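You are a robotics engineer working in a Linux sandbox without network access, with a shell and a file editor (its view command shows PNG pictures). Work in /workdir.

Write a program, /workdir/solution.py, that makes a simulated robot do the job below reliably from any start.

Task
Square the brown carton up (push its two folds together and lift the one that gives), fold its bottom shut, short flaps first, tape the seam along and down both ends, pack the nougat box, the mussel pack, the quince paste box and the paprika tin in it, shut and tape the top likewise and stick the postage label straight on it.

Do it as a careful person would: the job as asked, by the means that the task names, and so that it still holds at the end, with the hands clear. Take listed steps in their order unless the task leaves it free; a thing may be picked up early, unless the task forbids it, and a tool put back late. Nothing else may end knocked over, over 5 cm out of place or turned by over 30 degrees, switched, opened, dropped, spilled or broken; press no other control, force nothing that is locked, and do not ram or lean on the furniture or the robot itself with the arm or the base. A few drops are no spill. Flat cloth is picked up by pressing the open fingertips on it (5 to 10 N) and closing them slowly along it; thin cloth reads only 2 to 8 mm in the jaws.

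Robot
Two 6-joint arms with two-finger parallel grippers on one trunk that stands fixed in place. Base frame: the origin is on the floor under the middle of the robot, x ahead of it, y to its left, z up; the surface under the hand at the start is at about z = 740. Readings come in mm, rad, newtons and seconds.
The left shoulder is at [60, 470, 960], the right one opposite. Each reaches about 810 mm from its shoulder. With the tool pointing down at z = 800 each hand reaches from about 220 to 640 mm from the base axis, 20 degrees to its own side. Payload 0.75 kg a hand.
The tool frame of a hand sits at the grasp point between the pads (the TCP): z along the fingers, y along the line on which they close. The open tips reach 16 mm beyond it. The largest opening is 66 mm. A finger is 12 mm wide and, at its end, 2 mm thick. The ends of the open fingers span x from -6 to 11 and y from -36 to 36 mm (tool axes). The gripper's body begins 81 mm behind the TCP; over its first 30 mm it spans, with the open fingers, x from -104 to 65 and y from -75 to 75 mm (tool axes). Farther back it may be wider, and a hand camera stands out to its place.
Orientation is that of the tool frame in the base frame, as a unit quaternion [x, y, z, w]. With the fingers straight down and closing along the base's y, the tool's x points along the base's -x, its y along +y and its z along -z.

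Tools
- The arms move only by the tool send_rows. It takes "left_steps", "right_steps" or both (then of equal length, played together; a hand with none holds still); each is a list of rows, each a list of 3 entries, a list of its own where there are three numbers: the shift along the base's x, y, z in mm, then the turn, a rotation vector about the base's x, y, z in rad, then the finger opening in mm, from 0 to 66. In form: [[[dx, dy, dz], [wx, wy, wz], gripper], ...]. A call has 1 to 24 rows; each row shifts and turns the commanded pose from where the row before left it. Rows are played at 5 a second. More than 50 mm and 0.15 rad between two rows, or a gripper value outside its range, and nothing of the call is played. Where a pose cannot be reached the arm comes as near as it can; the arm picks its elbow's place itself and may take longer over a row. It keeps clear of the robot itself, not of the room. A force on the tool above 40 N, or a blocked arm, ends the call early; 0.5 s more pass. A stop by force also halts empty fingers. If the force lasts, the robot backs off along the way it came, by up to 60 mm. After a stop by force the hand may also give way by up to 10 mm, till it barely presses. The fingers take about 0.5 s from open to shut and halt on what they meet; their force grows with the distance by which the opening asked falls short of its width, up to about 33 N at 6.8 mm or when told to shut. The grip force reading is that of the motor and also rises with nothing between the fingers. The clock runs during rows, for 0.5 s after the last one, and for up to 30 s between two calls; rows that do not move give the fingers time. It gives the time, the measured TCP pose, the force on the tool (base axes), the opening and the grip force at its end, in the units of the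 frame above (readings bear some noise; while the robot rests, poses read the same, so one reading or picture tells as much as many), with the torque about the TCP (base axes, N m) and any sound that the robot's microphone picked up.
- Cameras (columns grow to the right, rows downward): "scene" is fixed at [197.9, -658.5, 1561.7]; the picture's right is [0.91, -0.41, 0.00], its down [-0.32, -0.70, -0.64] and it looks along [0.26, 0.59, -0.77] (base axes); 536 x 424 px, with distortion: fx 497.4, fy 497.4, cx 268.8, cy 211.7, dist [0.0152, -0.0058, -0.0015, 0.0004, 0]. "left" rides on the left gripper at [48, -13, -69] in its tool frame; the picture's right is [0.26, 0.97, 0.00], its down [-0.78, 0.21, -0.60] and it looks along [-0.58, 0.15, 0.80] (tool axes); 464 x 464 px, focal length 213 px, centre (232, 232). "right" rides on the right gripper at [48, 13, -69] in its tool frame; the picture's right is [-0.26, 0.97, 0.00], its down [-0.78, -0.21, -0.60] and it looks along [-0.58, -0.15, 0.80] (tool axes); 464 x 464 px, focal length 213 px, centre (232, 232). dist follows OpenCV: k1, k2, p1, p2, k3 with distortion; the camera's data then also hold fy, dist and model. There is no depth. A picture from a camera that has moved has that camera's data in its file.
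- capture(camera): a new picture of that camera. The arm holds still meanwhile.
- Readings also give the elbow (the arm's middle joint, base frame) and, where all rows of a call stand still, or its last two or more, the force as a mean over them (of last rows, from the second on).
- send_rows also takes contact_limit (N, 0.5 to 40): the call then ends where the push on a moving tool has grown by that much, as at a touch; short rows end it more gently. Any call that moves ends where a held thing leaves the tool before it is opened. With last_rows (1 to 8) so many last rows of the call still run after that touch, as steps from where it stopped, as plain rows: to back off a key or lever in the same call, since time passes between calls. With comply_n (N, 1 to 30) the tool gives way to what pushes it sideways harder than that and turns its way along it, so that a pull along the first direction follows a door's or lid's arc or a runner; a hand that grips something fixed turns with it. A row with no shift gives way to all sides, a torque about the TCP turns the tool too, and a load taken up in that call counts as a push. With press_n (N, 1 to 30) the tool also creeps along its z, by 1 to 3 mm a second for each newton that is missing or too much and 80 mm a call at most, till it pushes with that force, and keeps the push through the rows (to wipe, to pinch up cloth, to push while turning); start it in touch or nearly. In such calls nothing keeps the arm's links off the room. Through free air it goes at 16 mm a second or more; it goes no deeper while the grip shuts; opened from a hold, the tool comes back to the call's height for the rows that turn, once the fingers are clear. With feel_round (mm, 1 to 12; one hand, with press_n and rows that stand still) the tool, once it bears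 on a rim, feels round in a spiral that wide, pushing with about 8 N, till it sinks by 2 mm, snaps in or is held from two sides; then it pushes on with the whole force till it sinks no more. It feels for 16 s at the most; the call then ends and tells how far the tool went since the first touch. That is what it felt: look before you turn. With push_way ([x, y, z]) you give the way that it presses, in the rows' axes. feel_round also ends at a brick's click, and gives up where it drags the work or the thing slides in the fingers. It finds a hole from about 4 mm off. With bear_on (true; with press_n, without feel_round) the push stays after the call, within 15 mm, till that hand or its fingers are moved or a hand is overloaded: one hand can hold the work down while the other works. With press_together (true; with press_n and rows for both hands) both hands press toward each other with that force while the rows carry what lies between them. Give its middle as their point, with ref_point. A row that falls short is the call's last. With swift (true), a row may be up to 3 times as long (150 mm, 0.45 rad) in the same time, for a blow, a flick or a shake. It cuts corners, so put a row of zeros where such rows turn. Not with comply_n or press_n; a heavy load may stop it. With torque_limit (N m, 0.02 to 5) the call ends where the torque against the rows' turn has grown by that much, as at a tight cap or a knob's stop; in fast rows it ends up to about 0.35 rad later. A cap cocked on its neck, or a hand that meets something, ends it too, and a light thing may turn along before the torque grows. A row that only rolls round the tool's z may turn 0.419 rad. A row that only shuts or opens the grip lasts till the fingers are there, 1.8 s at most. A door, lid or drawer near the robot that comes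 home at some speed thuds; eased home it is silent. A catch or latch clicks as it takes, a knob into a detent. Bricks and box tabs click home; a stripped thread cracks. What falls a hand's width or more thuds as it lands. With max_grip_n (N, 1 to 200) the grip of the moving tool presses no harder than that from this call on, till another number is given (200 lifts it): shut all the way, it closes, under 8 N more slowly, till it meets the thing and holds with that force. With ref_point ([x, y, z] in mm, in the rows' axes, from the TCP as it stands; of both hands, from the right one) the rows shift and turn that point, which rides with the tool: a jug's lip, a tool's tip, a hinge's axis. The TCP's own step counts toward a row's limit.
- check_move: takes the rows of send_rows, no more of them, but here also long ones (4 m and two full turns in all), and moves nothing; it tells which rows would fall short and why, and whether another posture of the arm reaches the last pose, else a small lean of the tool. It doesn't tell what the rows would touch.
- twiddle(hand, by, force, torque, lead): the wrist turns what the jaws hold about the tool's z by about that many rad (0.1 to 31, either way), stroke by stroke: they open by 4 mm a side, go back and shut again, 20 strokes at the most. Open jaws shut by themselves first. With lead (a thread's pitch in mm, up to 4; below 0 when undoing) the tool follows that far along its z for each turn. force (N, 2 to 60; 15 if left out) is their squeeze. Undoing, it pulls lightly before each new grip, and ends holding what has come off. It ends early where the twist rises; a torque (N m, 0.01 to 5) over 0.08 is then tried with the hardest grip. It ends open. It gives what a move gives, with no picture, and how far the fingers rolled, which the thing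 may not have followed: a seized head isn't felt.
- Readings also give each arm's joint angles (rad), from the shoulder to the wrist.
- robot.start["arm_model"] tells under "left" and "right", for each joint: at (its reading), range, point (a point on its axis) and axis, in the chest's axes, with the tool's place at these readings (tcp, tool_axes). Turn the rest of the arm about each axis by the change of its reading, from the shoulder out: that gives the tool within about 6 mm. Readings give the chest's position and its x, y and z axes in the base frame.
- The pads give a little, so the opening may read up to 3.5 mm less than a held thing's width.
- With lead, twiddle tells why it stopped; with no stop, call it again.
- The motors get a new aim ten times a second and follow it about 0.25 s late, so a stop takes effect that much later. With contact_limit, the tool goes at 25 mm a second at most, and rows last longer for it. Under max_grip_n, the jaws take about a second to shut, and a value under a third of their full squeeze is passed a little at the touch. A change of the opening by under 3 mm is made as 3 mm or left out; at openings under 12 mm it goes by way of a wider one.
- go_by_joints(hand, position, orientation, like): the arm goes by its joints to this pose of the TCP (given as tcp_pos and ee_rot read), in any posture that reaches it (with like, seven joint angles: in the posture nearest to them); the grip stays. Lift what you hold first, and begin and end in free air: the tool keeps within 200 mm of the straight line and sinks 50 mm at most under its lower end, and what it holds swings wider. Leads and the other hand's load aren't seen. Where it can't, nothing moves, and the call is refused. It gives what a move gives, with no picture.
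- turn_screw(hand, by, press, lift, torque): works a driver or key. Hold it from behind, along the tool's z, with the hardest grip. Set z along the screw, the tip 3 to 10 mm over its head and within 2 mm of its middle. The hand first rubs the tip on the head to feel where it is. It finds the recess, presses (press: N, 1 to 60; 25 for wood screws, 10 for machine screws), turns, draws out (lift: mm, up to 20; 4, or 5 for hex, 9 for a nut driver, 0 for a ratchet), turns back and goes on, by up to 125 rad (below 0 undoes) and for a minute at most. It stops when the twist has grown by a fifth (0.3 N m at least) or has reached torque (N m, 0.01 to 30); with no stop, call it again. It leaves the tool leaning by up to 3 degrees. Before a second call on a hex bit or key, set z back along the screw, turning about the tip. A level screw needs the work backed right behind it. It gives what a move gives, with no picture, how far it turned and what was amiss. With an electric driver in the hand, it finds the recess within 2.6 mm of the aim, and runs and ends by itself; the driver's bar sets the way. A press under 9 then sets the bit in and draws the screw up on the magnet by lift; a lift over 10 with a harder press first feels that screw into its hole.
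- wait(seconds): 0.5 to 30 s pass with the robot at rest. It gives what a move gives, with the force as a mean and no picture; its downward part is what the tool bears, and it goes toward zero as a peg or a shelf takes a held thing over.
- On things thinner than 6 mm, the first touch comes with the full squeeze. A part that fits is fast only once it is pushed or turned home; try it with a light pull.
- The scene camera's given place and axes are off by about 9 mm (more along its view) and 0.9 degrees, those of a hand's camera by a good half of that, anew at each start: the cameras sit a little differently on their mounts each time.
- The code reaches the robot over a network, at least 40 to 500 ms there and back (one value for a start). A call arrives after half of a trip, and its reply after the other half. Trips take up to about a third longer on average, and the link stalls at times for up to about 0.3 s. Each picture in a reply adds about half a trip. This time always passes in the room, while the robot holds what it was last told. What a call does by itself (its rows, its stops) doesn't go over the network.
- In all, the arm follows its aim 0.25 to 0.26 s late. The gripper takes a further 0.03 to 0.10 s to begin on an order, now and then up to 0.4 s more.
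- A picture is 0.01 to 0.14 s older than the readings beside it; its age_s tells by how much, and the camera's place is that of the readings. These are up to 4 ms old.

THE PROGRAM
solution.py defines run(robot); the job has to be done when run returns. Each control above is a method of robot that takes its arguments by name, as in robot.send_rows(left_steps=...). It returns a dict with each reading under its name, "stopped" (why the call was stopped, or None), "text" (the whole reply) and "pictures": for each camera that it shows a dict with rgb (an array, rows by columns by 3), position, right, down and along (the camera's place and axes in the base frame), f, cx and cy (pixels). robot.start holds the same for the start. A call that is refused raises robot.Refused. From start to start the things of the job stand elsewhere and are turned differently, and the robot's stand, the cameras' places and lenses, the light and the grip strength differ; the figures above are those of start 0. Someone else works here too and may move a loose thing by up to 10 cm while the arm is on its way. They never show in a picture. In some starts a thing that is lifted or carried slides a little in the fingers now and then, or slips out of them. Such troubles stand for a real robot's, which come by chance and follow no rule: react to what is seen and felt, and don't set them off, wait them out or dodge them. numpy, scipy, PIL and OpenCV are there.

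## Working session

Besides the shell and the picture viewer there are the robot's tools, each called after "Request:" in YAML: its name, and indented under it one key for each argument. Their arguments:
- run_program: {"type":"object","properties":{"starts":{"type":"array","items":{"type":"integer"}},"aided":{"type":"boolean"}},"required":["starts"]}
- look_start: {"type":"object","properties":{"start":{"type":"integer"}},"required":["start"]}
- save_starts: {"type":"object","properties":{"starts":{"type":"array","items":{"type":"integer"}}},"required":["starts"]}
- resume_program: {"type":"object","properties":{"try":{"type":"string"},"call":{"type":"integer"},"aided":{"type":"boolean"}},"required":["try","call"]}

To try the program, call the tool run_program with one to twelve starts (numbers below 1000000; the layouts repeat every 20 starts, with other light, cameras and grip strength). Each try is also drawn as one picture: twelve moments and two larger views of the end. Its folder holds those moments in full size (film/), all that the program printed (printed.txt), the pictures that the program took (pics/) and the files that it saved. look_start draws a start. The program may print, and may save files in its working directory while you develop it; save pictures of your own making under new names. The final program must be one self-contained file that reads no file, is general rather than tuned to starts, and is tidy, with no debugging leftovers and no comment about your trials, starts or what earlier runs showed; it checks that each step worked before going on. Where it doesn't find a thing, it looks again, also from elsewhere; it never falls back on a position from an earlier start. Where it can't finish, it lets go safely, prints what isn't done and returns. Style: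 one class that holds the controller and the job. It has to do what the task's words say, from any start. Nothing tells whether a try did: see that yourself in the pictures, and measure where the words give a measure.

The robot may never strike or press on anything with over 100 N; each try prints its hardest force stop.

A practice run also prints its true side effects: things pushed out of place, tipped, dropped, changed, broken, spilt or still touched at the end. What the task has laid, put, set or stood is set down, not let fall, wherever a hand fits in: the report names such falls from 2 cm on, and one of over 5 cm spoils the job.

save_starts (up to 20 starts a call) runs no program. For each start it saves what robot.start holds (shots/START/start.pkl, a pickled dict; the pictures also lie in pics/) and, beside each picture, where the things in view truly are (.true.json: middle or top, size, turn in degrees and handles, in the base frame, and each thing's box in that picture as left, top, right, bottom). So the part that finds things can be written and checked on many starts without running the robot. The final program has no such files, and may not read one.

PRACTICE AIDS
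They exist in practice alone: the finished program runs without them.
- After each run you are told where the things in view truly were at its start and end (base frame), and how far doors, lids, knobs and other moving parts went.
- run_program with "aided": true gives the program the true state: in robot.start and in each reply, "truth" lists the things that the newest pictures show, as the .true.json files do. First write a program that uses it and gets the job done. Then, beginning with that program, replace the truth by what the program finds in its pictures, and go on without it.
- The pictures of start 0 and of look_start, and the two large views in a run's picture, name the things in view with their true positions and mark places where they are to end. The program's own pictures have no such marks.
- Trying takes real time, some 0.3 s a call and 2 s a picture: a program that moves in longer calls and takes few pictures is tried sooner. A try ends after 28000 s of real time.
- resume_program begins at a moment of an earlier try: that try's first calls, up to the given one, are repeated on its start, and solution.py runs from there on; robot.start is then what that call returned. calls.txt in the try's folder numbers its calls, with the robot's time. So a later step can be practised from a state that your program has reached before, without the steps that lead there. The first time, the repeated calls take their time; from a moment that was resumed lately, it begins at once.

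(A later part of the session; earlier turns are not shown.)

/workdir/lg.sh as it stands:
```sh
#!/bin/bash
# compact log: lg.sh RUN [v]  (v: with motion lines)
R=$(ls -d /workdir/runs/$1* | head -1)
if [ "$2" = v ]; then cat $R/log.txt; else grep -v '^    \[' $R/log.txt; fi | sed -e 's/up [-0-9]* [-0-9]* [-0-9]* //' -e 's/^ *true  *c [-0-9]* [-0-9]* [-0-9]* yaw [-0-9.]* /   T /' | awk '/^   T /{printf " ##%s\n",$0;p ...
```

```bash
cd /workdir && for n in 0 4; do echo "#### $n"; W=210 ./lg.sh 091_start$n; done
```

```text
#### 0
== looking over the table t 0
   flat e 0.55 c 0.56 c 451 -272 741 yaw -124.8 th 0 fl 0 0 0 0 | 0 0 0 0 | true c 457 -266 746 yaw -124.4 up -0 0 100 th 2 fl 0 -0 0 0 | 0 -0 0 0
frame: yaw -0.6 shift at centre -6 -4 -2 res ['-0 -0 0', '0 -0 0', '0 -1 0', '0 -0 0', '-0 -1 0', '1 1 0', '-1 2 3'] edge 244 []
offsets [array([ 0.45,  0.06,  0.37, -0.03, -0.21, -0.02]), array([-0.78,  0.13,  0.26,  0.17,  2.99, -1.43])] c 451 -272 741 yaw -124.8 th 0 fl 0 0 0 0 | 0 0 0 0
== squaring the carton up t 119
  place 447 -285 -70 strain 3.5 now 451 -272 55 strain inf (13 s)
CK drag 447 -285 call 55 t 150
   [61] fit 0.31 c 451 -271 741 yaw -124.2 th 0 fl 0 0 0 0 | 0 0 0 0 (lrs, 0 s) ##   T th 2 fl 0 -0 0 0 | 0 -0 0 0  err 1 -0 -3 0.9
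   [81] fit 0.36 c 436 -263 754 yaw -93.7 th 10 fl -3 6 15 9 | 24 3 9 0 (lrs, 2 s) ##   T th 2 fl -0 -0 0 0 | 0 -0 0 0  err -4 -2 10 0.8
CK drag 447 -285 call 82 t 190
   [87] fit 0.29 c 440 -263 754 yaw -94.6 th 10 fl -3 6 15 9 | 24 3 9 0 (lrs, 0 s) ##   T th 2 fl -0 -0 0 0 | 0 -0 0 0  err -0 -3 10 -0.1
   flat e 0.52 c 0.54 c 443 -259 741 yaw -93.9 th 0 fl 0 0 0 0 | 0 0 0 0 | true c 441 -260 744 yaw -94.5 up -0 0 100 th 2 fl -0 -0 0 0 | 0 -0 0 0
CK drag 447 -285 call 98 t 214
   [104] fit 0.40 c 442 -258 741 yaw -94.5 th 0 fl 0 0 0 0 | 0 0 0 0 (lrs, 0 s) ##   T th 2 fl -0 -0 0 0 | 0 -0 0 0  err 1 3 -3 -0.0
   flat e 0.53 c 0.51 c 446 -287 741 yaw -72.1 th 0 fl 0 0 0 0 | 0 0 0 0 | true c 445 -286 744 yaw -72.1 up -0 -0 100 th 2 fl -0 -0 0 0 | 0 -0 0 0
CK open_up  call 116 t 238
   [121] fit 0.31 c 444 -286 741 yaw -72.7 th 0 fl 0 0 0 0 | 0 0 0 0 (lrs, 1 s) ##   T th 2 fl -0 -0 0 0 | 0 -0 0 0  err -2 1 -3 -0.6
   [141] fit 0.17 c 428 -249 798 yaw -73.6 th 52 fl 0 0 0 0 | 0 0 0 0 (lrs, 1 s) ##   T th 2 fl 0 -0 0 0 | 0 -0 0 0  err -13 23 54 -1.5
   [146] fit 0.20 c 440 -290 764 yaw -73.7 th 18 fl 0 0 0 0 | 0 0 0 0 (lrslrs, 4 s) ##   T th 2 fl 0 -0 0 0 | 0 -0 0 0  err -1 -17 20 -1.7
  FAILED open_up  : the carton is not as it should be @ see_carton:1350 < open_up:1717
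   flat e 0.57 c 0.54 c 441 -273 741 yaw -71.7 th 0 fl 0 0 0 0 | 0 0 0 0 | true c 441 -273 744 yaw -72.0 up 0 0 100 th 2 fl 0 -0 0 0 | 0 -0 0 0
  place 439 -283 -69 strain 3.4 now 441 -273 -72 strain 5.0 (12 s)
CK open_up  call 157 t 326
   [163] fit 0.34 c 444 -274 741 yaw -71.3 th 0 fl 0 0 0 0 | 0 0 0 0 (lrs, 0 s) ##   T th 2 fl 0 -0 0 0 | 0 -0 0 0  err 3 -1 -3 0.8
   [183] fit 0.37 c 425 -239 793 yaw -68.6 th 46 fl 0 0 0 0 | 0 0 0 0 (lrs, 1 s) ##   T th 46 fl 0 -0 0 0 | 0 -0 0 0  err -0 1 -2 0.2
CK stand_up  call 184 t 379
   [188] fit 0.38 c 428 -238 793 yaw -69.4 th 46 fl 0 0 0 0 | 0 0 0 0 (lrs, 0 s) ##   T th 46 fl 1 -0 0 0 | 0 -0 0 0  err 3 1 -2 -0.5
   [199] fit 0.38 c 426 -237 859 yaw -67.3 th 43 fl 0 0 0 0 | 0 0 0 0 (lrs, 2 s) ##   T th 44 fl 1 -0 -1 0 | 1 -0 0 -0  err 3 2 0 1.0
  place 421 -237 -72 strain 0.5 now 426 -237 -67 strain 0.7 (2 s)
CK bend_square  call 200 t 407
   [208] fit 0.39 c 425 -240 859 yaw -68.0 th 43 fl 0 0 0 0 | 0 0 0 0 (lrs, 0 s) ##   T th 44 fl 1 -0 -1 0 | 1 -0 0 -0  err 2 -1 0 0.2
   [220] fit 0.41 c 431 -256 859 yaw -66.9 th 86 fl 3 0 0 3 | 0 0 0 0 (lrs, 2 s) ##   T th 86 fl 1 -0 -0 2 | 1 -0 0 -0  err 0 0 0 -0.1
== shutting and taping its bottom t 444
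  place 362 -189 -18 strain 7.4 now 431 -256 -67 strain inf (10 s)
CK carry 362 -189 call 221 t 457
   [225] fit 0.40 c 431 -255 859 yaw -66.4 th 86 fl 3 0 0 3 | 0 0 0 0 (lrs, 0 s) ##   T th 86 fl 1 -0 -0 2 | 1 -0 0 -0  err -0 1 0 0.4
   [235] fit 0.27 c 364 -190 859 yaw -17.7 th 86 fl 3 -6 0 0 | 0 0 0 0 (lrs, 1 s) ##   T th 76 fl 1 -0 -0 2 | 1 -0 1 -0  err -9 6 0 -0.3
   [240] fit 0.29 c 364 -190 859 yaw -17.3 th 86 fl 3 0 3 0 | 0 0 0 0 (lrslrs, 2 s) ##   T th 76 fl 1 -0 -0 2 | 1 -0 1 -0  err -10 6 0 0.1
CK crease 1 call 241 t 485
   [246] fit 0.30 c 374 -189 859 yaw -28.3 th 86 fl 3 0 3 0 | 0 0 0 0 (lrs, 0 s) ##   T th 76 fl 1 -0 -0 2 | 1 -0 1 -0  err 1 6 0 -10.9
  [251] STOPPED stopped in row 1 (right hand): the held thing left the tool; the commanded pose is now the measured one
  FAILED crease 1 : stopped in row 1 (right hand): the held thing left the tool; the commanded pose is now the measured one @ follow:914 < glide:933 < trace:937 < crease:1857
  [256] STOPPED stopped in row 4 (right hand): the held thing left the tool; the commanded pose is now the measured one
   [260] fit 0.16 c 372 -204 859 yaw -17.2 th 86 fl 0 -3 -3 12 | -18 48 3 -3 (lrs, 1 s) ##   T th 87 fl 1 83 -1 1 | 1 -0 1 -0  err -75 27 -6 1.6
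   [265] fit 0.33 c 455 -231 859 yaw -19.7 th 86 fl 0 15 0 0 | 3 0 3 -3 (lrslrs, 14 s) ##   T th 87 fl 1 83 -1 1 | 1 -0 1 -0  err 3 2 0 1.2
  place 364 -188 -18 strain 7.9 now 455 -231 -20 strain inf (9 s)
CK carry 364 -188 call 266 t 552
   [271] fit 0.32 c 455 -232 859 yaw -19.5 th 86 fl 0 15 0 0 | 3 0 3 -3 (lrs, 0 s) ##   T th 87 fl 1 83 -1 1 | 1 -0 1 -0  err 3 2 0 1.4
   [281] fit 0.32 c 366 -184 859 yaw -17.0 th 86 fl 0 9 0 0 | 3 0 3 -3 (lrs, 1 s) ##   T th 87 fl 0 83 -1 1 | -0 -0 1 -0  err 4 1 0 1.3
   [286] fit 0.33 c 365 -184 859 yaw -17.7 th 86 fl 0 9 0 0 | 3 0 3 -3 (lrslrs, 2 s) ##   T th 87 fl 0 83 -1 1 | -0 -0 1 -0  err 3 1 0 0.6
CK crease 1 call 287 t 582
   [294] fit 0.31 c 366 -181 859 yaw -16.3 th 86 fl 0 9 0 0 | 3 0 3 -3 (lrs, 1 s) ##   T th 87 fl 0 83 -1 1 | -0 -0 1 -0  err 3 4 0 2.0
   [309] fit 0.38 c 373 -184 859 yaw -19.6 th 88 fl 0 103 0 3 | 3 0 3 -3 (lrs, 1 s) ##   T th 87 fl 0 103 -1 1 | 0 -0 1 -0  err 1 2 0 -0.2
CK crease 3 call 310 t 622
   [317] fit 0.34 c 374 -182 859 yaw -18.9 th 88 fl 0 103 0 3 | 3 0 3 -3 (lrs, 0 s) ##   T th 87 fl 0 103 -1 1 | 0 -0 1 -0  err 2 4 0 0.6
  [322] STOPPED stopped in row 1 (right hand): the held thing left the tool; the commanded pose is now the measured one
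  FAILED crease 3 : stopped in row 1 (right hand): the held thing left the tool; the commanded pose is now the measured one @ follow:914 < glide:933 < trace:937 < crease:1857
   [331] fit 0.12 c 391 -140 859 yaw -13.4 th 88 fl 0 52 42 6 | 45 15 3 33 (lrs, 1 s) ##   T th 87 fl 0 89 -1 85 | 1 -0 1 1  err 95 -11 -4 -12.7
   [336] fit 0.33 c 295 -132 859 yaw -0.6 th 88 fl 0 85 3 12 | 9 0 -6 0 (lrslrs, 14 s) ##   T th 87 fl 0 89 -1 85 | 1 -0 1 1  err -0 -3 -4 0.1
   [341] fit 0.35 c 297 -132 859 yaw -0.5 th 88 fl -3 88 3 0 | 9 0 -6 0 (lrslrslrs, 28 s) ##   T th 87 fl 0 89 -1 85 | 1 -0 1 1  err 1 -3 -4 0.2
  place 361 -215 -15 strain 6.8 now 297 -132 -0 strain inf (11 s)
CK carry 361 -215 call 342 t 716
   [348] fit 0.35 c 296 -132 859 yaw -0.8 th 88 fl -3 88 3 0 | 9 0 -6 0 (lrs, 0 s) ##   T th 87 fl 0 89 -1 85 | 1 -0 1 1  err 1 -3 -4 -0.1
   [358] fit 0.35 c 362 -212 859 yaw -15.0 th 88 fl 0 88 0 -9 | 9 0 -6 0 (lrs, 1 s) ##   T th 87 fl -1 89 -1 84 | 1 -0 1 1  err 2 1 0 0.0
CK crease 3 call 359 t 744
   [365] fit 0.31 c 361 -212 859 yaw -14.4 th 88 fl 0 88 0 -9 | 9 0 -6 0 (lrs, 0 s) ##   T th 87 fl -1 89 -1 84 | 1 -0 1 1  err 1 1 -0 0.6
   [379] fit 0.38 c 357 -213 859 yaw -12.9 th 88 fl 0 91 -3 88 | 9 0 -6 0 (lrs, 1 s) ##   T th 87 fl -1 89 -1 93 | 1 -0 1 1  err 2 -2 0 0.4
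CK seal  call 380 t 783
   [386] fit 0.38 c 356 -211 859 yaw -12.5 th 88 fl 0 91 -3 88 | 9 0 -6 0 (lrs, 0 s) ##   T th 87 fl -1 89 -1 93 | 1 -0 1 1  err 1 -1 -0 0.7
   [394] fit 0.27 c 313 -242 859 yaw -6.4 th 90 fl 48 84 81 84 | 9 0 -6 0 (rs, 1 s) ##   T th 92 fl 50 91 90 92 | 1 -0 -1 1  err 2 -1 0 0.9
   [397] fit 0.33 c 313 -242 859 yaw -6.6 th 90 fl 48 84 84 87 | 9 0 -6 0 (rsrs, 1 s) ##   T th 92 fl 50 91 90 92 | 1 -0 -1 1  err 2 -1 -0 0.8
  FAILED seal  : the long flaps did not shut @ fold_and_hold:1896 < seal:1980
   [405] fit 0.41 c 311 -244 859 yaw -6.0 th 90 fl 51 90 51 84 | 0 15 3 0 (lrs, 2 s) ##   T th 91 fl 50 90 52 92 | 1 -0 -1 1  err 1 -1 -0 0.3
CK seal  call 406 t 824
end t 824 calls 406
#### 4
== looking over the table t 0
   flat e 0.60 c 0.80 c 359 -172 741 yaw -77.0 th 0 fl 0 0 0 0 | 0 0 0 0 | true c 359 -174 746 yaw -77.8 up 0 -0 100 th 2 fl 0 0 0 0 | 0 0 0 0
frame: yaw 0.6 shift at centre 0 4 -3 res ['1 -1 -0', '-0 -1 -0', '0 0 -0', '0 -0 -0', '-1 -1 -0', '-1 1 -0', '1 2 3'] edge 200 []
offsets [array([ 0.33,  0.42,  0.09, -3.07,  1.28,  0.38]), array([ 1.79,  0.74, -0.31, -3.72, -0.89,  1.84])] c 359 -172 741 yaw -77.0 th 0 fl 0 0 0 0 | 0 0 0 0
== squaring the carton up t 128
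  place 395 -172 -65 strain 4.2 now 359 -172 -77 strain 9.3 (13 s)
CK drag 395 -172 call 55 t 160
   [60] fit 0.39 c 360 -171 741 yaw -77.3 th 0 fl 0 0 0 0 | 0 0 0 0 (lrs, 0 s) ##   T th 2 fl 0 0 0 0 | 0 0 0 0  err 1 -0 -3 -0.1
   flat e 0.58 c 0.59 c 395 -171 741 yaw -64.8 th 0 fl 0 0 0 0 | 0 0 0 0 | true c 395 -170 744 yaw -65.0 up 0 0 100 th 2 fl -0 0 0 0 | 0 0 0 0
CK open_up  call 71 t 184
   [76] fit 0.39 c 395 -172 741 yaw -65.2 th 0 fl 0 0 0 0 | 0 0 0 0 (lrs, 1 s) ##   T th 2 fl -0 0 0 0 | 0 0 0 0  err 0 -1 -3 -0.3
   [96] fit 0.45 c 388 -166 795 yaw -62.9 th 48 fl 0 0 0 0 | 0 0 0 0 (lrs, 1 s) ##   T th 48 fl 1 0 0 2 | 1 0 0 0  err 0 -1 0 0.0
CK stand_up  call 97 t 234
   [102] fit 0.45 c 388 -165 795 yaw -62.9 th 48 fl 0 0 0 0 | 0 0 0 0 (lrs, 0 s) ##   T th 48 fl 1 0 0 2 | 1 -0 0 0  err 0 -1 0 0.1
   [113] fit 0.41 c 392 -164 859 yaw -63.6 th 48 fl 0 0 0 0 | 0 0 0 0 (lrs, 1 s) ##   T th 48 fl 1 0 -1 1 | 1 -0 0 -0  err 2 -1 0 0.3
  place 374 -190 -62 strain 0.8 now 392 -164 -64 strain 0.8 (2 s)
CK bend_square  call 114 t 264
   [121] fit 0.37 c 391 -164 859 yaw -63.5 th 48 fl 0 0 0 0 | 0 0 0 0 (lrs, 0 s) ##   T th 48 fl 1 0 -1 1 | 1 -0 0 -0  err 1 -1 0 0.4
   [133] fit 0.43 c 397 -178 859 yaw -64.0 th 86 fl 3 0 0 0 | 0 0 0 0 (lrs, 2 s) ##   T th 85 fl 1 0 -0 2 | 1 -0 0 -0  err 1 -1 0 0.1
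== shutting and taping its bottom t 303
  place 355 -145 -17 strain 4.0 now 397 -178 -64 strain inf (9 s)
CK carry 355 -145 call 134 t 316
   [138] fit 0.40 c 397 -179 859 yaw -64.2 th 86 fl 3 0 0 0 | 0 0 0 0 (lrs, 0 s) ##   T th 85 fl 1 0 -0 2 | 1 -0 0 -0  err 0 -1 0 -0.1
   [148] fit 0.37 c 360 -151 859 yaw -17.8 th 86 fl 3 3 0 0 | 0 0 0 0 (lrs, 1 s) ##   T th 81 fl 1 0 -0 2 | 1 -0 0 -0  err 2 -2 0 -0.8
CK crease 1 call 149 t 338
   [154] fit 0.38 c 360 -152 859 yaw -17.5 th 86 fl 3 3 0 0 | 0 0 0 0 (lrs, 0 s) ##   T th 81 fl 1 0 -0 2 | 1 -0 0 -0  err 2 -3 0 -0.6
   [167] fit 0.45 c 369 -150 859 yaw -20.9 th 88 fl 3 88 -6 0 | 0 0 0 0 (lrs, 1 s) ##   T th 88 fl 1 86 -2 1 | 1 -0 1 -0  err 0 -2 0 -0.4
CK crease 3 call 168 t 368
   [173] fit 0.30 c 368 -150 859 yaw -21.1 th 88 fl 3 88 -6 0 | 0 0 0 0 (lrs, 0 s) ##   T th 88 fl 1 86 -2 1 | 1 -0 1 -0  err -1 -2 0 -0.7
   [187] fit 0.43 c 362 -148 859 yaw -20.9 th 88 fl 3 85 -6 91 | 0 0 0 0 (lrs, 1 s) ##   T th 87 fl 1 86 -2 94 | 1 -0 1 -0  err -1 -2 0 -0.4
CK seal  call 188 t 409
   [194] fit 0.40 c 363 -148 859 yaw -20.9 th 88 fl 3 85 -6 91 | 0 0 0 0 (lrs, 0 s) ##   T th 87 fl 1 86 -2 94 | 1 -0 1 -0  err -1 -3 0 -0.4
   [202] fit 0.31 c 359 -143 859 yaw -21.0 th 90 fl 87 27 87 69 | 0 0 0 0 (rs, 1 s) ##   T th 92 fl 90 90 86 90 | 2 -0 1 -0  err -0 -1 0 1.1
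   [205] fit 0.40 c 358 -142 859 yaw -21.6 th 90 fl 84 90 87 36 | 0 0 0 0 (rsrs, 1 s) ##   T th 92 fl 90 90 86 90 | 2 -0 1 -0  err -1 -0 0 0.5
   tight right plan_gun stand 3 @1 (-95 -15 -133); gun handle 8 @2 (-45 0 -120)
   [207] spot gun moved 2.5 e 0.63 c 0.61 420 -477 774 0 err -1 -2 0 -1.2 tilt 0
   tight right plan_gun stand 2 @1 (-95 -15 -133); gun handle 8 @2 (-45 0 -120)
  [212] STOPPED stopped in row 5 (right hand): the held thing left the tool; the commanded pose is now the measured one
  FAILED seal  : stopped in row 5 (right hand): the held thing left the tool; the commanded pose is now the measured one @ follow:914 < glide:933 < trace:937 < grasp:1434
   [216] spot gun moved 11.6 e 0.69 c 0.74 410 -477 774 3 err -0 -2 0 -0.0 tilt 0
   [222] fit 0.44 c 360 -142 859 yaw -21.8 th 90 fl 54 90 51 90 | 0 -6 0 -3 (lrs, 2 s) ##   T th 92 fl 53 89 50 90 | 2 -0 1 -0  err 1 -1 0 0.4
CK seal  call 223 t 471
   [229] fit 0.39 c 360 -143 859 yaw -22.1 th 90 fl 54 90 51 90 | 0 -6 0 -3 (lrs, 0 s) ##   T th 92 fl 53 89 50 90 | 2 -0 1 -0  err 1 -2 0 0.1
   [237] fit 0.32 c 359 -144 859 yaw -20.7 th 90 fl 87 30 87 90 | 0 -6 0 -3 (rs, 1 s) ##   T th 92 fl 90 90 87 90 | 2 -0 1 -0  err 3 -1 0 0.9
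   [240] fit 0.35 c 359 -144 859 yaw -21.0 th 90 fl 84 30 87 33 | 0 -6 0 -3 (rsrs, 1 s) ##   T th 92 fl 90 90 87 90 | 2 -0 1 -0  err 2 -1 0 0.6
   tight right plan_gun stand -7 @1 (-95 -15 -133); gun handle 8 @2 (-45 -0 -120)
   [242] spot gun moved 1.8 e 0.62 c 0.61 410 -476 774 2 err -0 -1 0 -0.8 tilt 0
   tight right plan_gun stand -7 @1 (-95 -15 -133); gun handle 8 @2 (-45 -0 -120)
  [243] ! right hand out of reach, appro row 2 (row 2: the arm would meet the robot's body; short by 10.0 mm and 0.0 rad)
   tight right plan_gun stand -7 @1 (-95 -15 -133); gun handle 8 @2 (-45 -0 -120)
   [246] spot gun moved 0.3 e 0.63 c 0.62 410 -476 774 2 err -0 -1 0 -0.5 tilt 0
   tight right plan_gun stand -7 @1 (-95 -15 -133); gun handle 8 @2 (-45 -0 -120)
  [247] ! right hand out of reach, appro row 2 (row 2: the arm would meet the robot's body; short by 13.0 mm and 0.0 rad)
   tight right plan_gun stand -7 @1 (-95 -15 -133); gun handle 8 @2 (-45 -0 -120)
   [250] spot gun moved 1.1 e 0.62 c 0.61 410 -476 774 2 err -1 -1 0 -0.8 tilt 0
   tight right plan_gun stand -7 @1 (-95 -15 -133); gun handle 8 @2 (-45 0 -120)
  [251] ! right hand out of reach, appro row 2 (row 2: the arm would meet the robot's body; short by 14.0 mm and 0.0 rad)
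  FAILED seal  : the right hand fell short @ follow:914 < glide:933 < trace:937 < approach:1402
   [260] fit 0.45 c 358 -143 859 yaw -21.8 th 90 fl 54 90 51 90 | 3 -6 0 -3 (lrs, 2 s) ##   T th 92 fl 53 89 51 90 | 1 -0 1 -0  err 1 -1 0 0.1
CK seal  call 261 t 537
   [267] fit 0.43 c 357 -143 859 yaw -22.1 th 90 fl 54 90 51 90 | 3 -6 0 -3 (lrs, 0 s) ##   T th 92 fl 53 89 51 90 | 1 -0 1 -0  err -0 -1 0 -0.2
   [275] fit 0.33 c 358 -145 859 yaw -20.9 th 90 fl 87 30 87 69 | 3 -6 0 -3 (rs, 1 s) ##   T th 92 fl 90 90 87 90 | 2 -0 0 -0  err 2 -1 0 1.1
   [278] fit 0.40 c 358 -145 859 yaw -21.7 th 90 fl 87 90 87 33 | 3 -6 0 -3 (rsrs, 1 s) ##   T th 92 fl 90 90 87 90 | 2 -0 0 -0  err 2 -2 0 0.3
   tight right plan_gun stand -7 @1 (-95 -15 -133); gun handle 8 @2 (-45 0 -120)
   [280] spot gun moved 0.9 e 0.62 c 0.62 410 -477 774 2 err -1 -2 0 -0.5 tilt 0
   tight right plan_gun stand -7 @1 (-95 -15 -133); gun handle 8 @2 (-45 -0 -120)
  [281] ! right hand out of reach, appro row 2 (row 2: the arm would meet the robot's body; short by 12.0 mm and 0.0 rad)
   tight right plan_gun stand -7 @1 (-95 -15 -133); gun handle 8 @2 (-45 -0 -120)
   [284] spot gun moved 0.6 e 0.63 c 0.62 410 -476 774 2 err -1 -1 0 -0.5 tilt 0
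   tight right plan_gun stand -7 @1 (-95 -15 -133); gun handle 8 @2 (-45 -0 -120)
  [285] ! right hand out of reach, appro row 2 (row 2: the arm would meet the robot's body; short by 12.0 mm and 0.0 rad)
   tight right plan_gun stand -7 @1 (-95 -15 -133); gun handle 8 @2 (-45 -0 -120)
   [288] spot gun moved 1.2 e 0.62 c 0.60 409 -477 774 2 err -2 -2 0 -0.8 tilt 0
   tight right plan_gun stand -8 @1 (-95 -15 -133); gun handle 8 @2 (-45 -0 -120)
  [289] ! right hand out of reach, appro row 2 (row 2: the arm would meet the robot's body; short by 12.0 mm and 0.0 rad)
  FAILED seal  : the right hand fell short @ follow:914 < glide:933 < trace:937 < approach:1402
   [298] fit 0.45 c 357 -143 859 yaw -22.1 th 90 fl 54 90 51 90 | 3 -3 0 -3 (lrs, 2 s) ##   T th 92 fl 53 89 51 90 | 1 -0 0 -0  err 0 -2 0 0.2
CK seal  call 299 t 598
   [307] fit 0.44 c 356 -143 859 yaw -22.7 th 90 fl 54 90 51 90 | 3 -3 0 -3 (lrs, 0 s) ##   T th 92 fl 53 89 51 90 | 1 -0 1 -0  err -1 -2 0 -0.4
   [315] fit 0.32 c 356 -144 859 yaw -21.4 th 90 fl 87 30 87 63 | 3 -3 0 -3 (rs, 1 s) ##   T th 92 fl 90 90 87 90 | 2 -0 1 -0  err 1 -1 0 1.0
   [318] fit 0.40 c 357 -145 859 yaw -21.8 th 90 fl 87 90 87 33 | 3 -3 0 -3 (rsrs, 1 s) ##   T th 92 fl 90 90 87 90 | 2 -0 1 -0  err 2 -2 0 0.6
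   tight right plan_gun stand -8 @1 (-95 -15 -133); gun handle 8 @2 (-45 -0 -120)
   [320] spot gun moved 0.6 e 0.62 c 0.62 410 -476 774 2 err -1 -1 0 -0.8 tilt 0
   tight right plan_gun stand -7 @1 (-95 -15 -133); gun handle 8 @2 (-45 0 -120)
  [321] ! right hand out of reach, appro row 2 (row 2: the arm would meet the robot's body; short by 12.0 mm and 0.0 rad)
   tight right plan_gun stand -7 @1 (-95 -15 -133); gun handle 8 @2 (-45 0 -120)
   [324] spot gun moved 1.0 e 0.62 c 0.62 410 -477 774 2 err -1 -2 0 -0.5 tilt 0
   tight right plan_gun stand -7 @1 (-95 -15 -133); gun handle 8 @2 (-45 -0 -120)
  [325] ! right hand out of reach, appro row 2 (row 2: the arm would meet the robot's body; short by 13.0 mm and 0.0 rad)
   tight right plan_gun stand -7 @1 (-95 -15 -133); gun handle 8 @2 (-45 -0 -120)
   [328] spot gun moved 0.7 e 0.61 c 0.61 410 -477 774 2 err -1 -2 0 -0.8 tilt 0
   tight right plan_gun stand -7 @1 (-95 -15 -133); gun handle 8 @2 (-45 -0 -120)
  [329] ! right hand out of reach, appro row 2 (row 2: the arm would meet the robot's body; short by 12.0 mm and 0.0 rad)
  FAILED seal  : the right hand fell short @ follow:914 < glide:933 < trace:937 < approach:1402
   [338] fit 0.45 c 357 -142 859 yaw -22.6 th 90 fl 54 90 51 90 | 3 0 0 -3 (lrs, 2 s) ##   T th 92 fl 53 89 52 90 | 1 -0 1 -0  err 1 -2 0 0.5
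CK seal  call 339 t 662
end t 662 calls 339
```

```bash
cd /workdir && for n in 9 14; do echo "#### $n"; W=190 ./lg.sh 091_start$n | grep -v "^offs\|^frame\|tight" | sed 's/ | [-0-9]* [-0-9]* [-0-9]* [-0-9]*//g' | tail -n +3; done
```

```text
#### 9
== squaring the carton up t 117
  place 441 -198 -70 strain 1.9 now 403 -204 -66 strain 6.9 (13 s)
CK drag 441 -198 call 55 t 148
   [61] fit 0.38 c 402 -205 741 yaw -66.5 th 0 fl 0 0 0 0 (lrs, 0 s) ##   T th 2 fl 0 0 0 0  err -2 -2 -3 0.1
   flat e 0.57 c 0.56 c 440 -198 741 yaw -70.1 th 0 fl 0 0 0 0 | true c 441 -199 743 yaw -70.3 up 0 -0 100 th 2 fl -0 0 0 0
CK open_up  call 73 t 172
   [78] fit 0.38 c 439 -200 741 yaw -70.6 th 0 fl 0 0 0 0 (lrs, 1 s) ##   T th 2 fl -0 -0 0 0  err -2 -1 -3 -0.4
   [98] fit 0.43 c 427 -160 796 yaw -71.5 th 50 fl 0 0 0 0 (lrs, 1 s) ##   T th 49 fl 0 -0 0 0  err 1 -1 0 -0.3
CK stand_up  call 99 t 218
   [104] fit 0.44 c 427 -161 796 yaw -71.1 th 50 fl 0 0 0 0 (lrs, 1 s) ##   T th 49 fl 0 -0 0 0  err 1 -1 0 0.2
   [115] fit 0.41 c 423 -153 858 yaw -71.9 th 45 fl 0 0 0 0 (lrs, 1 s) ##   T th 46 fl 0 -0 -0 0  err 0 2 0 0.5
  place 438 -233 -78 strain 0.2 now 423 -153 -72 strain 1.1 (2 s)
CK bend_square  call 116 t 246
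   [122] fit 0.38 c 422 -154 858 yaw -72.5 th 45 fl 0 0 0 0 (lrs, 0 s) ##   T th 46 fl 0 -0 -0 0  err -1 2 0 -0.1
   [134] fit 0.40 c 431 -176 858 yaw -71.5 th 86 fl 0 3 -3 0 (lrs, 2 s) ##   T th 86 fl 0 -0 -1 2  err 1 -2 0 0.4
== shutting and taping its bottom t 281
  place 370 -161 -16 strain 4.8 now 431 -176 -71 strain inf (9 s)
CK carry 370 -161 call 135 t 294
   [139] fit 0.38 c 431 -176 858 yaw -72.0 th 86 fl 0 3 -3 0 (lrs, 1 s) ##   T th 86 fl 0 -0 -1 2  err 1 -3 0 -0.1
   [149] fit 0.35 c 368 -162 858 yaw -16.9 th 86 fl 0 0 0 3 (lrs, 1 s) ##   T th 84 fl -0 -0 -1 2  err -1 1 0 -0.5
CK crease 1 call 150 t 314
   [155] fit 0.26 c 371 -165 858 yaw -18.6 th 86 fl 0 0 0 3 (lrs, 0 s) ##   T th 84 fl -0 -0 -1 2  err 2 -2 0 -2.3
   [155] fit 0.26 c 371 -165 858 yaw -18.8 th 86 fl 0 0 0 3 (lrs, 1 s) ##   T th 84 fl -0 -0 -1 2  err 2 -2 0 -2.4
   [168] fit 0.39 c 376 -162 858 yaw -19.0 th 88 fl 0 97 0 3 (lrs, 1 s) ##   T th 87 fl -0 99 -2 1  err -1 1 0 -0.8
CK crease 3 call 169 t 347
   [174] fit 0.12 c 379 -162 858 yaw -20.9 th 88 fl 0 97 0 3 (lrs, 0 s) ##   T th 87 fl -0 99 -2 1  err 2 1 0 -2.7
   [174] fit 0.15 c 290 -266 858 yaw -3.5 th 88 fl 0 97 0 3 (lrs, 1 s) ##   T th 87 fl -0 99 -2 1  err -87 -103 0 14.7
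  [178] STOPPED stopped in row 2 (right hand): the held thing left the tool; the commanded pose is now the measured one
  FAILED crease 3 : stopped in row 2 (right hand): the held thing left the tool; the commanded pose is now the measured one @ follow:914 < glide:933 < trace:937 < crease:1857
   [186] fit 0.43 c 374 -161 858 yaw -18.6 th 88 fl 0 88 0 66 (lrs, 1 s) ##   T th 87 fl -0 87 -2 69  err 1 1 0 -0.5
CK crease 3 call 187 t 381
   [193] fit 0.25 c 373 -163 858 yaw -19.3 th 88 fl 0 88 0 66 (lrs, 0 s) ##   T th 87 fl -0 87 -2 69  err -0 -1 0 -1.3
   [193] fit 0.25 c 373 -163 858 yaw -19.3 th 88 fl 0 88 0 66 (lrs, 1 s) ##   T th 87 fl -0 87 -2 69  err -0 -1 0 -1.3
   [210] fit 0.41 c 370 -161 858 yaw -18.0 th 88 fl 0 85 -3 88 (lrs, 1 s) ##   T th 87 fl -0 87 -1 93  err 0 0 0 -0.7
CK seal  call 211 t 422
   [217] fit 0.38 c 369 -163 858 yaw -17.5 th 88 fl 0 85 -3 88 (lrs, 0 s) ##   T th 87 fl -0 87 -1 93  err -1 -1 0 -0.1
   [225] fit 0.37 c 333 -174 858 yaw -10.9 th 90 fl 48 81 78 81 (rs, 1 s) ##   T th 92 fl 51 90 90 91  err -2 1 0 -0.4
  FAILED seal  : the long flaps did not shut @ fold_and_hold:1896 < seal:1980
   [233] fit 0.39 c 333 -178 858 yaw -8.8 th 90 fl 48 90 48 90 (lrs, 3 s) ##   T th 92 fl 51 88 51 90  err -1 -2 0 0.7
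CK seal  call 234 t 456
   [241] fit 0.34 c 333 -178 858 yaw -9.4 th 90 fl 48 90 48 90 (lrs, 0 s) ##   T th 92 fl 51 88 51 90  err -2 -2 0 0.1
   [249] fit 0.34 c 317 -184 858 yaw -4.9 th 90 fl 84 84 84 90 (rs, 1 s) ##   T th 92 fl 90 90 89 90  err -2 0 0 0.3
   [251] spot gun moved 1.8 e 0.68 c 0.58 440 -506 774 361 err -0 1 0 -0.3 tilt 0
  [298] ! heard snap
   [312] fit 0.37 c 341 -189 858 yaw 0.2 th 90 fl 90 90 90 90 (lrs, 0 s) ##   T th 92 fl 90 90 90 90  err -1 -2 0 1.2
   tape cover [1.   1.   0.75 0.  ]
  FAILED seal  : the tape does not reach down both ends @ seal:1993
   [322] fit 0.35 c 341 -189 858 yaw 0.6 th 90 fl 51 45 39 78 (lrs, 2 s) ##   T th 92 fl 90 90 90 90  err -1 -2 0 1.5
CK seal  call 323 t 610
   [329] fit 0.24 c 338 -184 858 yaw 0.4 th 90 fl 51 45 39 78 (lrs, 0 s) ##   T th 92 fl 90 90 90 90  err -4 3 0 1.3
   [329] fit 0.24 c 338 -184 858 yaw 0.4 th 90 fl 51 45 39 78 (lrs, 1 s) ##   T th 92 fl 90 90 90 90  err -4 3 0 1.3
   [337] fit 0.33 c 339 -186 858 yaw -1.6 th 90 fl 51 78 69 96 (rs, 1 s) ##   T th 92 fl 90 90 90 90  err -3 0 0 -0.3
   [340] fit 0.36 c 339 -185 858 yaw -1.2 th 90 fl 51 78 69 99 (rsrs, 1 s) ##   T th 92 fl 90 90 90 90  err -3 1 0 0.0
  FAILED seal  : the long flaps did not shut @ fold_and_hold:1896 < seal:1980
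   [348] fit 0.37 c 338 -186 858 yaw -1.8 th 90 fl 54 78 39 78 (lrs, 3 s) ##   T th 92 fl 90 90 90 90  err -5 0 0 -0.6
CK seal  call 349 t 654
end t 654 calls 349
#### 14
== squaring the carton up t 137
  place 426 -168 -70 strain 2.1 now 369 -139 76 strain 10.8 (13 s)
CK drag 426 -168 call 55 t 169
   [61] fit 0.36 c 373 -136 744 yaw -103.4 th 0 fl 0 0 0 0 (lrs, 0 s) ##   T th 2 fl 0 0 0 0  err 2 0 -3 0.8
   [84] fit 0.40 c 422 -163 756 yaw -70.2 th 10 fl 6 -3 15 3 (lrs, 2 s) ##   T th 2 fl -0 0 0 0  err -2 -0 10 -0.6
CK open_up  call 85 t 227
   [91] fit 0.38 c 423 -163 756 yaw -69.7 th 10 fl 6 -3 15 3 (lrs, 0 s) ##   T th 2 fl -0 0 0 0  err -1 -0 10 -0.1
   [111] fit 0.24 c 412 -142 770 yaw -70.2 th 18 fl 6 -3 15 3 (lrs, 2 s) ##   T th 2 fl -0 0 0 0  err -8 11 23 -0.9
   [116] fit 0.26 c 414 -147 770 yaw -69.9 th 18 fl 6 -3 15 3 (lrslrs, 4 s) ##   T th 2 fl -0 0 0 0  err -6 7 23 -0.6
  place 411 -159 -59 strain 2.5 now 414 -147 -70 strain 3.8 (11 s)
CK open_up  call 117 t 309
   [124] fit 0.28 c 414 -145 770 yaw -69.9 th 18 fl 6 -3 15 3 (lrs, 0 s) ##   T th 2 fl -0 0 0 0  err -6 8 23 -0.6
   [143] fit 0.32 c 404 -110 800 yaw -70.6 th 50 fl 6 -3 15 3 (lrs, 1 s) ##   T th 49 fl 0 -0 0 0  err -0 -1 1 -1.3
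   [148] fit 0.35 c 404 -111 800 yaw -70.8 th 50 fl 6 -3 15 3 (lrslrs, 4 s) ##   T th 49 fl 0 -0 0 0  err 0 -2 1 -1.5
CK stand_up  call 149 t 383
   [154] fit 0.33 c 402 -111 800 yaw -70.1 th 50 fl 6 -3 15 3 (lrs, 0 s) ##   T th 49 fl 0 -0 0 0  err -2 -2 1 -0.7
   [165] fit 0.30 c 406 -111 861 yaw -70.0 th 48 fl 6 -3 15 3 (lrs, 2 s) ##   T th 47 fl -0 -0 0 0  err -2 0 -0 1.2
   [170] fit 0.33 c 405 -108 861 yaw -71.0 th 50 fl 6 -3 15 3 (lrslrs, 5 s) ##   T th 47 fl -0 -0 0 0  err -3 3 -0 0.2
  place 391 -109 -74 strain 0.8 now 405 -108 -71 strain 1.3 (2 s)
CK bend_square  call 171 t 435
   [177] fit 0.29 c 405 -110 861 yaw -71.0 th 50 fl 6 -3 15 3 (lrs, 0 s) ##   T th 47 fl -0 -0 0 0  err -3 1 -0 0.2
   [189] fit 0.37 c 410 -125 861 yaw -70.7 th 82 fl 0 0 -3 3 (lrs, 2 s) ##   T th 82 fl -0 -0 -0 1  err -0 0 -0 0.5
== shutting and taping its bottom t 476
  place 350 -172 -9 strain 3.9 now 410 -125 -71 strain inf (9 s)
CK carry 350 -172 call 190 t 490
   [194] fit 0.35 c 409 -128 861 yaw -71.4 th 82 fl 0 0 -3 3 (lrs, 0 s) ##   T th 82 fl -0 -0 -0 1  err -1 -3 -0 -0.2
   [204] fit 0.32 c 353 -172 861 yaw -10.3 th 82 fl 0 0 0 0 (lrs, 1 s) ##   T th 82 fl 0 -0 -0 1  err 1 1 -0 -0.7
   [209] fit 0.34 c 352 -172 861 yaw -9.8 th 82 fl 0 0 0 0 (lrslrs, 2 s) ##   T th 82 fl 0 -0 -0 1  err -0 1 -0 -0.3
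CK crease 1 call 210 t 526
   [218] fit 0.26 c 353 -174 861 yaw -9.8 th 82 fl 0 0 0 0 (lrs, 0 s) ##   T th 82 fl 0 -0 -0 1  err 1 -1 -0 -0.3
   [218] fit 0.26 c 353 -174 861 yaw -9.8 th 82 fl 0 0 0 0 (lrs, 1 s) ##   T th 82 fl 0 -0 -0 1  err 1 -1 -0 -0.3
  [222] STOPPED stopped in row 2 (right hand): the held thing left the tool; the commanded pose is now the measured one
  FAILED crease 1 : stopped in row 2 (right hand): the held thing left the tool; the commanded pose is now the measured one @ follow:914 < glide:933 < trace:937 < crease:1857
   [230] fit 0.27 c 368 -165 861 yaw -15.3 th 82 fl 0 12 -3 0 (lrs, 1 s) ##   T th 87 fl 0 70 -2 1  err 6 -1 -0 1.0
   [235] fit 0.27 c 368 -165 861 yaw -15.1 th 82 fl 0 12 -3 -3 (lrslrs, 14 s) ##   T th 87 fl 0 70 -2 1  err 5 -1 -0 1.1
   [240] fit 0.27 c 285 -340 815 yaw 0.4 th 82 fl 15 6 3 3 (lrslrslrs, 29 s) ##   T th 87 fl 0 70 -2 1  err -78 -176 -46 16.5
GAVE UP there is no room to work on the carton @ best_place:1537 < bring:1542 < shut:2014 < <lambda>:2338
end t 644 calls 244
```

```bash
cd /workdir && for a in "0 122 136" "0 164 178" "14 92 106" "14 125 138" "4 77 91" "9 79 93"; do set -- $a; echo "## $1"; grep '^    \[' runs/091_start$1/log.txt | awk -v a=$2 -v b=$3 '{n=substr($1,2)+0; if(n>=a&&n<=b)print}' | cut -c5-130 | sed 's/gap 0.0//'; done
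```

```text
## 0
[122] open_up:1698 l 382 -99 757 e -0 -2 8 F -12 22 13  | r 495 -440 760 e -0 -1 6 F -12 -1 15
[123] open_up:1703 l 380 -98 757 e -2 -1 0 F 10 -18 -7  | r 494 -441 766 e -1 -2 -3 F 8 -0 -8
[127] buckle:1682 l 379 -97 758 e -3 1 1 F 9 -16 -6  | r 490 -416 772 e 2 -0 3 F 14 -1 -6
[128] buckle:1683 l 379 -97 759 e -3 -0 2 F -4 7 -5  | r 489 -414 772 e 1 1 3 F 10 -3 -6
[129] buckle:1685 l 378 -105 764 e -4 -7 7 F 2 -4 -7  | r 482 -398 797 e -5 14 1 F 4 -1 -8
[130] buckle:1686 l 377 -112 771 e -5 -15 14 F 2 -1 -7  | r 478 -388 799 e -9 24 3 F -1 -1 -6
[131] buckle:1687 l 378 -104 766 e -4 -6 9 F 4 -10 -5  | r 479 -388 852 e -2 6 1 F -0 1 -7
[132] open_up:1710 l 378 -99 764 e -4 -1 7 F 2 -4 -4  | r 470 -363 890 e -0 -0 2 F -1 1 -5
[133] open_up:1711 l 378 -82 812 e 0 0 -0 F 10 -17 -5  | r 438 -263 912 e -0 -0 -0 F 14 3 -3
[135] open_up:1713 l 391 -129 805 e -2 1 -1 F -11 22 3  | r 475 -378 887 e 0 -1 0 F -11 -0 2
[136] open_up:1715 l 383 -101 875 e -0 1 -1 F 10 -19 -3  | r 489 -419 962 e 0 0 -1 F -13 3 -2
## 0
[164] open_up:1698 l 360 -92 757 e 0 -2 8 F -10 19 13  | r 493 -428 763 e -0 0 6 F -4 -3 18
[165] open_up:1703 l 358 -91 757 e -1 -1 0 F 10 -18 -7  | r 490 -428 769 e -3 0 -3 F 6 -0 -8
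[169] buckle:1682 l 358 -90 758 e -2 0 1 F 6 -13 -6  | r 486 -406 773 e 1 -2 2 F 13 -1 -6
[170] buckle:1683 l 357 -90 758 e -2 0 1 F -1 2 -6  | r 485 -403 773 e 0 1 2 F 10 -4 -7
[171] buckle:1685 l 357 -91 759 e -3 -1 2 F -0 2 -6  | r 481 -404 799 e -2 -3 0 F 8 -10 -6
[172] buckle:1686 l 356 -92 760 e -3 -2 3 F -6 16 -4  | r 481 -401 803 e -3 -1 4 F 15 -16 -4
[173] buckle:1687 l 357 -91 760 e -2 -1 2 F 7 -12 -6  | r 477 -385 853 e -0 -3 1 F 1 -3 -6
[174] open_up:1710 l 355 -89 757 e -4 1 0 F 6 -11 -6  | r 470 -355 891 e 4 -5 2 F 5 -4 -6
[175] open_up:1711 l 355 -72 807 e 0 3 -5 F 7 -13 -6  | r 435 -251 918 e 2 -2 6 F 13 1 4
[177] open_up:1713 l 369 -122 805 e -2 1 -1 F -8 19 3  | r 472 -364 888 e 1 -1 0 F -11 1 2
[178] open_up:1715 l 361 -94 875 e 0 1 -1 F 9 -18 -4  | r 484 -406 962 e -1 -0 -1 F 0 1 -6
## 14
[92] open_up:1698 l 339 17 760 e -1 -3 8 F -8 16 18  | r 477 -318 767 e -0 -2 8 F -12 -4 18
[93] open_up:1703 l 338 17 760 e -2 -3 0 F 9 -10 -7  | r 477 -318 774 e 0 -2 -1 F 11 3 -6
[97] buckle:1682 l 337 18 761 e -3 -2 1 F 5 -6 -6  | r 471 -292 779 e 2 1 3 F 14 3 -6
[98] buckle:1683 l 336 18 762 e -3 -2 2 F -1 0 -6  | r 467 -284 779 e -1 8 4 F 11 3 -6
[99] buckle:1685 l 339 12 766 e -0 -7 6 F -1 1 -7  | r 461 -275 806 e -6 14 3 F -1 -1 -7
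[100] buckle:1686 l 341 6 771 e 2 -13 11 F -1 1 -6  | r 456 -265 808 e -11 24 5 F 1 -0 -5
[101] buckle:1687 l 337 13 767 e -2 -7 7 F 3 -6 -6  | r 457 -265 858 e -4 6 2 F -2 -0 -7
[102] open_up:1710 l 337 17 765 e -3 -3 6 F 4 -3 -4  | r 448 -237 893 e -1 1 0 F -2 -0 -7
[103] open_up:1711 l 333 34 813 e -1 -1 -1 F 7 -10 -7  | r 413 -139 917 e -1 -0 1 F -11 -6 1
[105] open_up:1713 l 348 -12 808 e -3 0 -0 F -8 10 4  | r 454 -253 891 e -0 -1 -0 F 3 2 4
[106] open_up:1715 l 341 16 877 e -0 0 -1 F 9 -11 -7  | r 469 -295 967 e 0 -1 -0 F -1 1 -7
## 14
[125] open_up:1698 l 333 35 760 e 2 0 8 F -12 16 19  | r 469 -298 767 e -1 2 8 F -10 -5 18
[126] open_up:1703 l 333 36 760 e 2 1 0 F 9 -10 -7  | r 470 -298 775 e -1 2 -0 F 8 2 -7
[129] buckle:1682 l 332 37 761 e 1 2 1 F 4 -6 -6  | r 461 -277 776 e -0 -0 0 F 11 2 -5
[130] buckle:1683 l 332 37 761 e 0 2 1 F 4 -2 -5  | r 460 -276 776 e -1 1 0 F 14 -0 -6
[131] buckle:1685 l 332 37 761 e 1 2 1 F -5 12 -5  | r 460 -274 803 e -0 -1 0 F 2 -11 -8
[132] buckle:1686 l 333 36 763 e 2 1 3 F -9 18 -4  | r 460 -272 808 e -0 1 5 F 11 -14 -2
[133] buckle:1687 l 333 36 763 e 2 1 3 F 4 -2 -6  | r 454 -256 857 e -0 -1 1 F 3 -2 -6
[134] open_up:1710 l 331 38 762 e 0 3 2 F 4 -4 -6  | r 444 -227 893 e 2 -5 0 F -1 -4 -6
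[135] open_up:1711 l 333 56 818 e 7 6 3 F 4 6 -4  | r 421 -145 921 e 16 -22 5 F -8 -26 12
[137] open_up:1713 l 341 4 809 e -2 1 0 F -7 11 4  | r 447 -237 890 e -0 -1 -1 F 3 1 4
[138] open_up:1715 l 334 32 876 e 2 1 -3 F 8 -11 -6  | r 461 -278 966 e -1 -0 -1 F -1 0 -7
## 4
[77] open_up:1698 l 305 5 756 e -0 -2 8 F -7 14 16  | r 464 -320 762 e -1 -1 5 F -10 -4 16
[78] open_up:1703 l 303 7 757 e -2 -0 0 F 4 -11 -8  | r 463 -321 770 e -1 -2 -0 F 6 1 -7
[82] buckle:1682 l 303 8 757 e -2 1 1 F 3 -8 -7  | r 455 -297 770 e 1 -1 0 F 12 -1 -5
[83] buckle:1683 l 302 9 757 e -3 2 1 F -2 5 -5  | r 453 -296 771 e -0 0 0 F 11 -3 -6
[84] buckle:1685 l 303 9 758 e -2 1 1 F -4 11 -4  | r 452 -294 798 e -0 -1 1 F 4 -10 -6
[85] buckle:1686 l 302 7 759 e -3 -0 2 F -10 23 -4  | r 452 -293 801 e 1 -1 4 F 7 -16 -3
[86] buckle:1687 l 303 6 759 e -2 -1 3 F 1 -3 -5  | r 446 -278 853 e 2 -2 2 F 3 -4 -4
[87] open_up:1710 l 302 9 758 e -3 2 1 F 1 -1 -5  | r 432 -248 890 e 3 -4 2 F 1 -4 -4
[88] open_up:1711 l 293 19 816 e -6 -2 4 F -5 3 -2  | r 409 -174 916 e 25 -26 5 F 7 -23 15
[90] open_up:1713 l 320 -16 799 e -0 8 -6 F -9 24 6  | r 443 -264 893 e 8 -7 7 F -3 -8 10
[91] open_up:1715 l 307 3 875 e -0 -1 -1 F 4 -12 -4  | r 454 -298 962 e -0 -0 -0 F 1 1 -6
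## 9
[79] open_up:1698 l 377 -10 757 e 2 -0 9 F -11 14 14  | r 497 -353 764 e 1 -2 8 F -6 -2 18
[80] open_up:1703 l 377 -8 757 e 2 2 0 F 10 -12 -7  | r 495 -354 771 e -0 -2 -1 F 12 1 -7
[84] buckle:1682 l 376 -7 758 e 1 2 1 F 7 -9 -7  | r 488 -327 774 e 1 1 1 F 13 1 -5
[85] buckle:1683 l 376 -6 758 e 1 3 1 F 8 -6 -6  | r 487 -325 774 e -1 3 1 F 12 -3 -7
[86] buckle:1685 l 377 -7 758 e 2 3 1 F 4 3 -5  | r 485 -325 801 e -1 -0 1 F 2 -11 -6
[87] buckle:1686 l 378 -8 759 e 3 2 2 F -0 11 -4  | r 485 -322 805 e -1 3 5 F 12 -15 -2
[88] buckle:1687 l 377 -7 760 e 2 2 2 F -0 3 -6  | r 479 -306 854 e -1 0 0 F -1 -3 -5
[89] open_up:1710 l 375 -5 759 e 1 4 2 F 7 -7 -5  | r 469 -277 890 e 1 -4 0 F 0 -2 -6
[90] open_up:1711 l 379 12 815 e 9 7 3 F 6 2 -2  | r 443 -193 919 e 11 -19 5 F -5 -22 15
[92] open_up:1713 l 385 -42 805 e -1 0 -1 F -10 12 3  | r 473 -289 888 e 0 -1 -0 F -11 -2 1
[93] open_up:1715 l 378 -12 874 e 1 1 -2 F 9 -11 -4  | r 487 -330 963 e -1 -1 -1 F -0 1 -8
```

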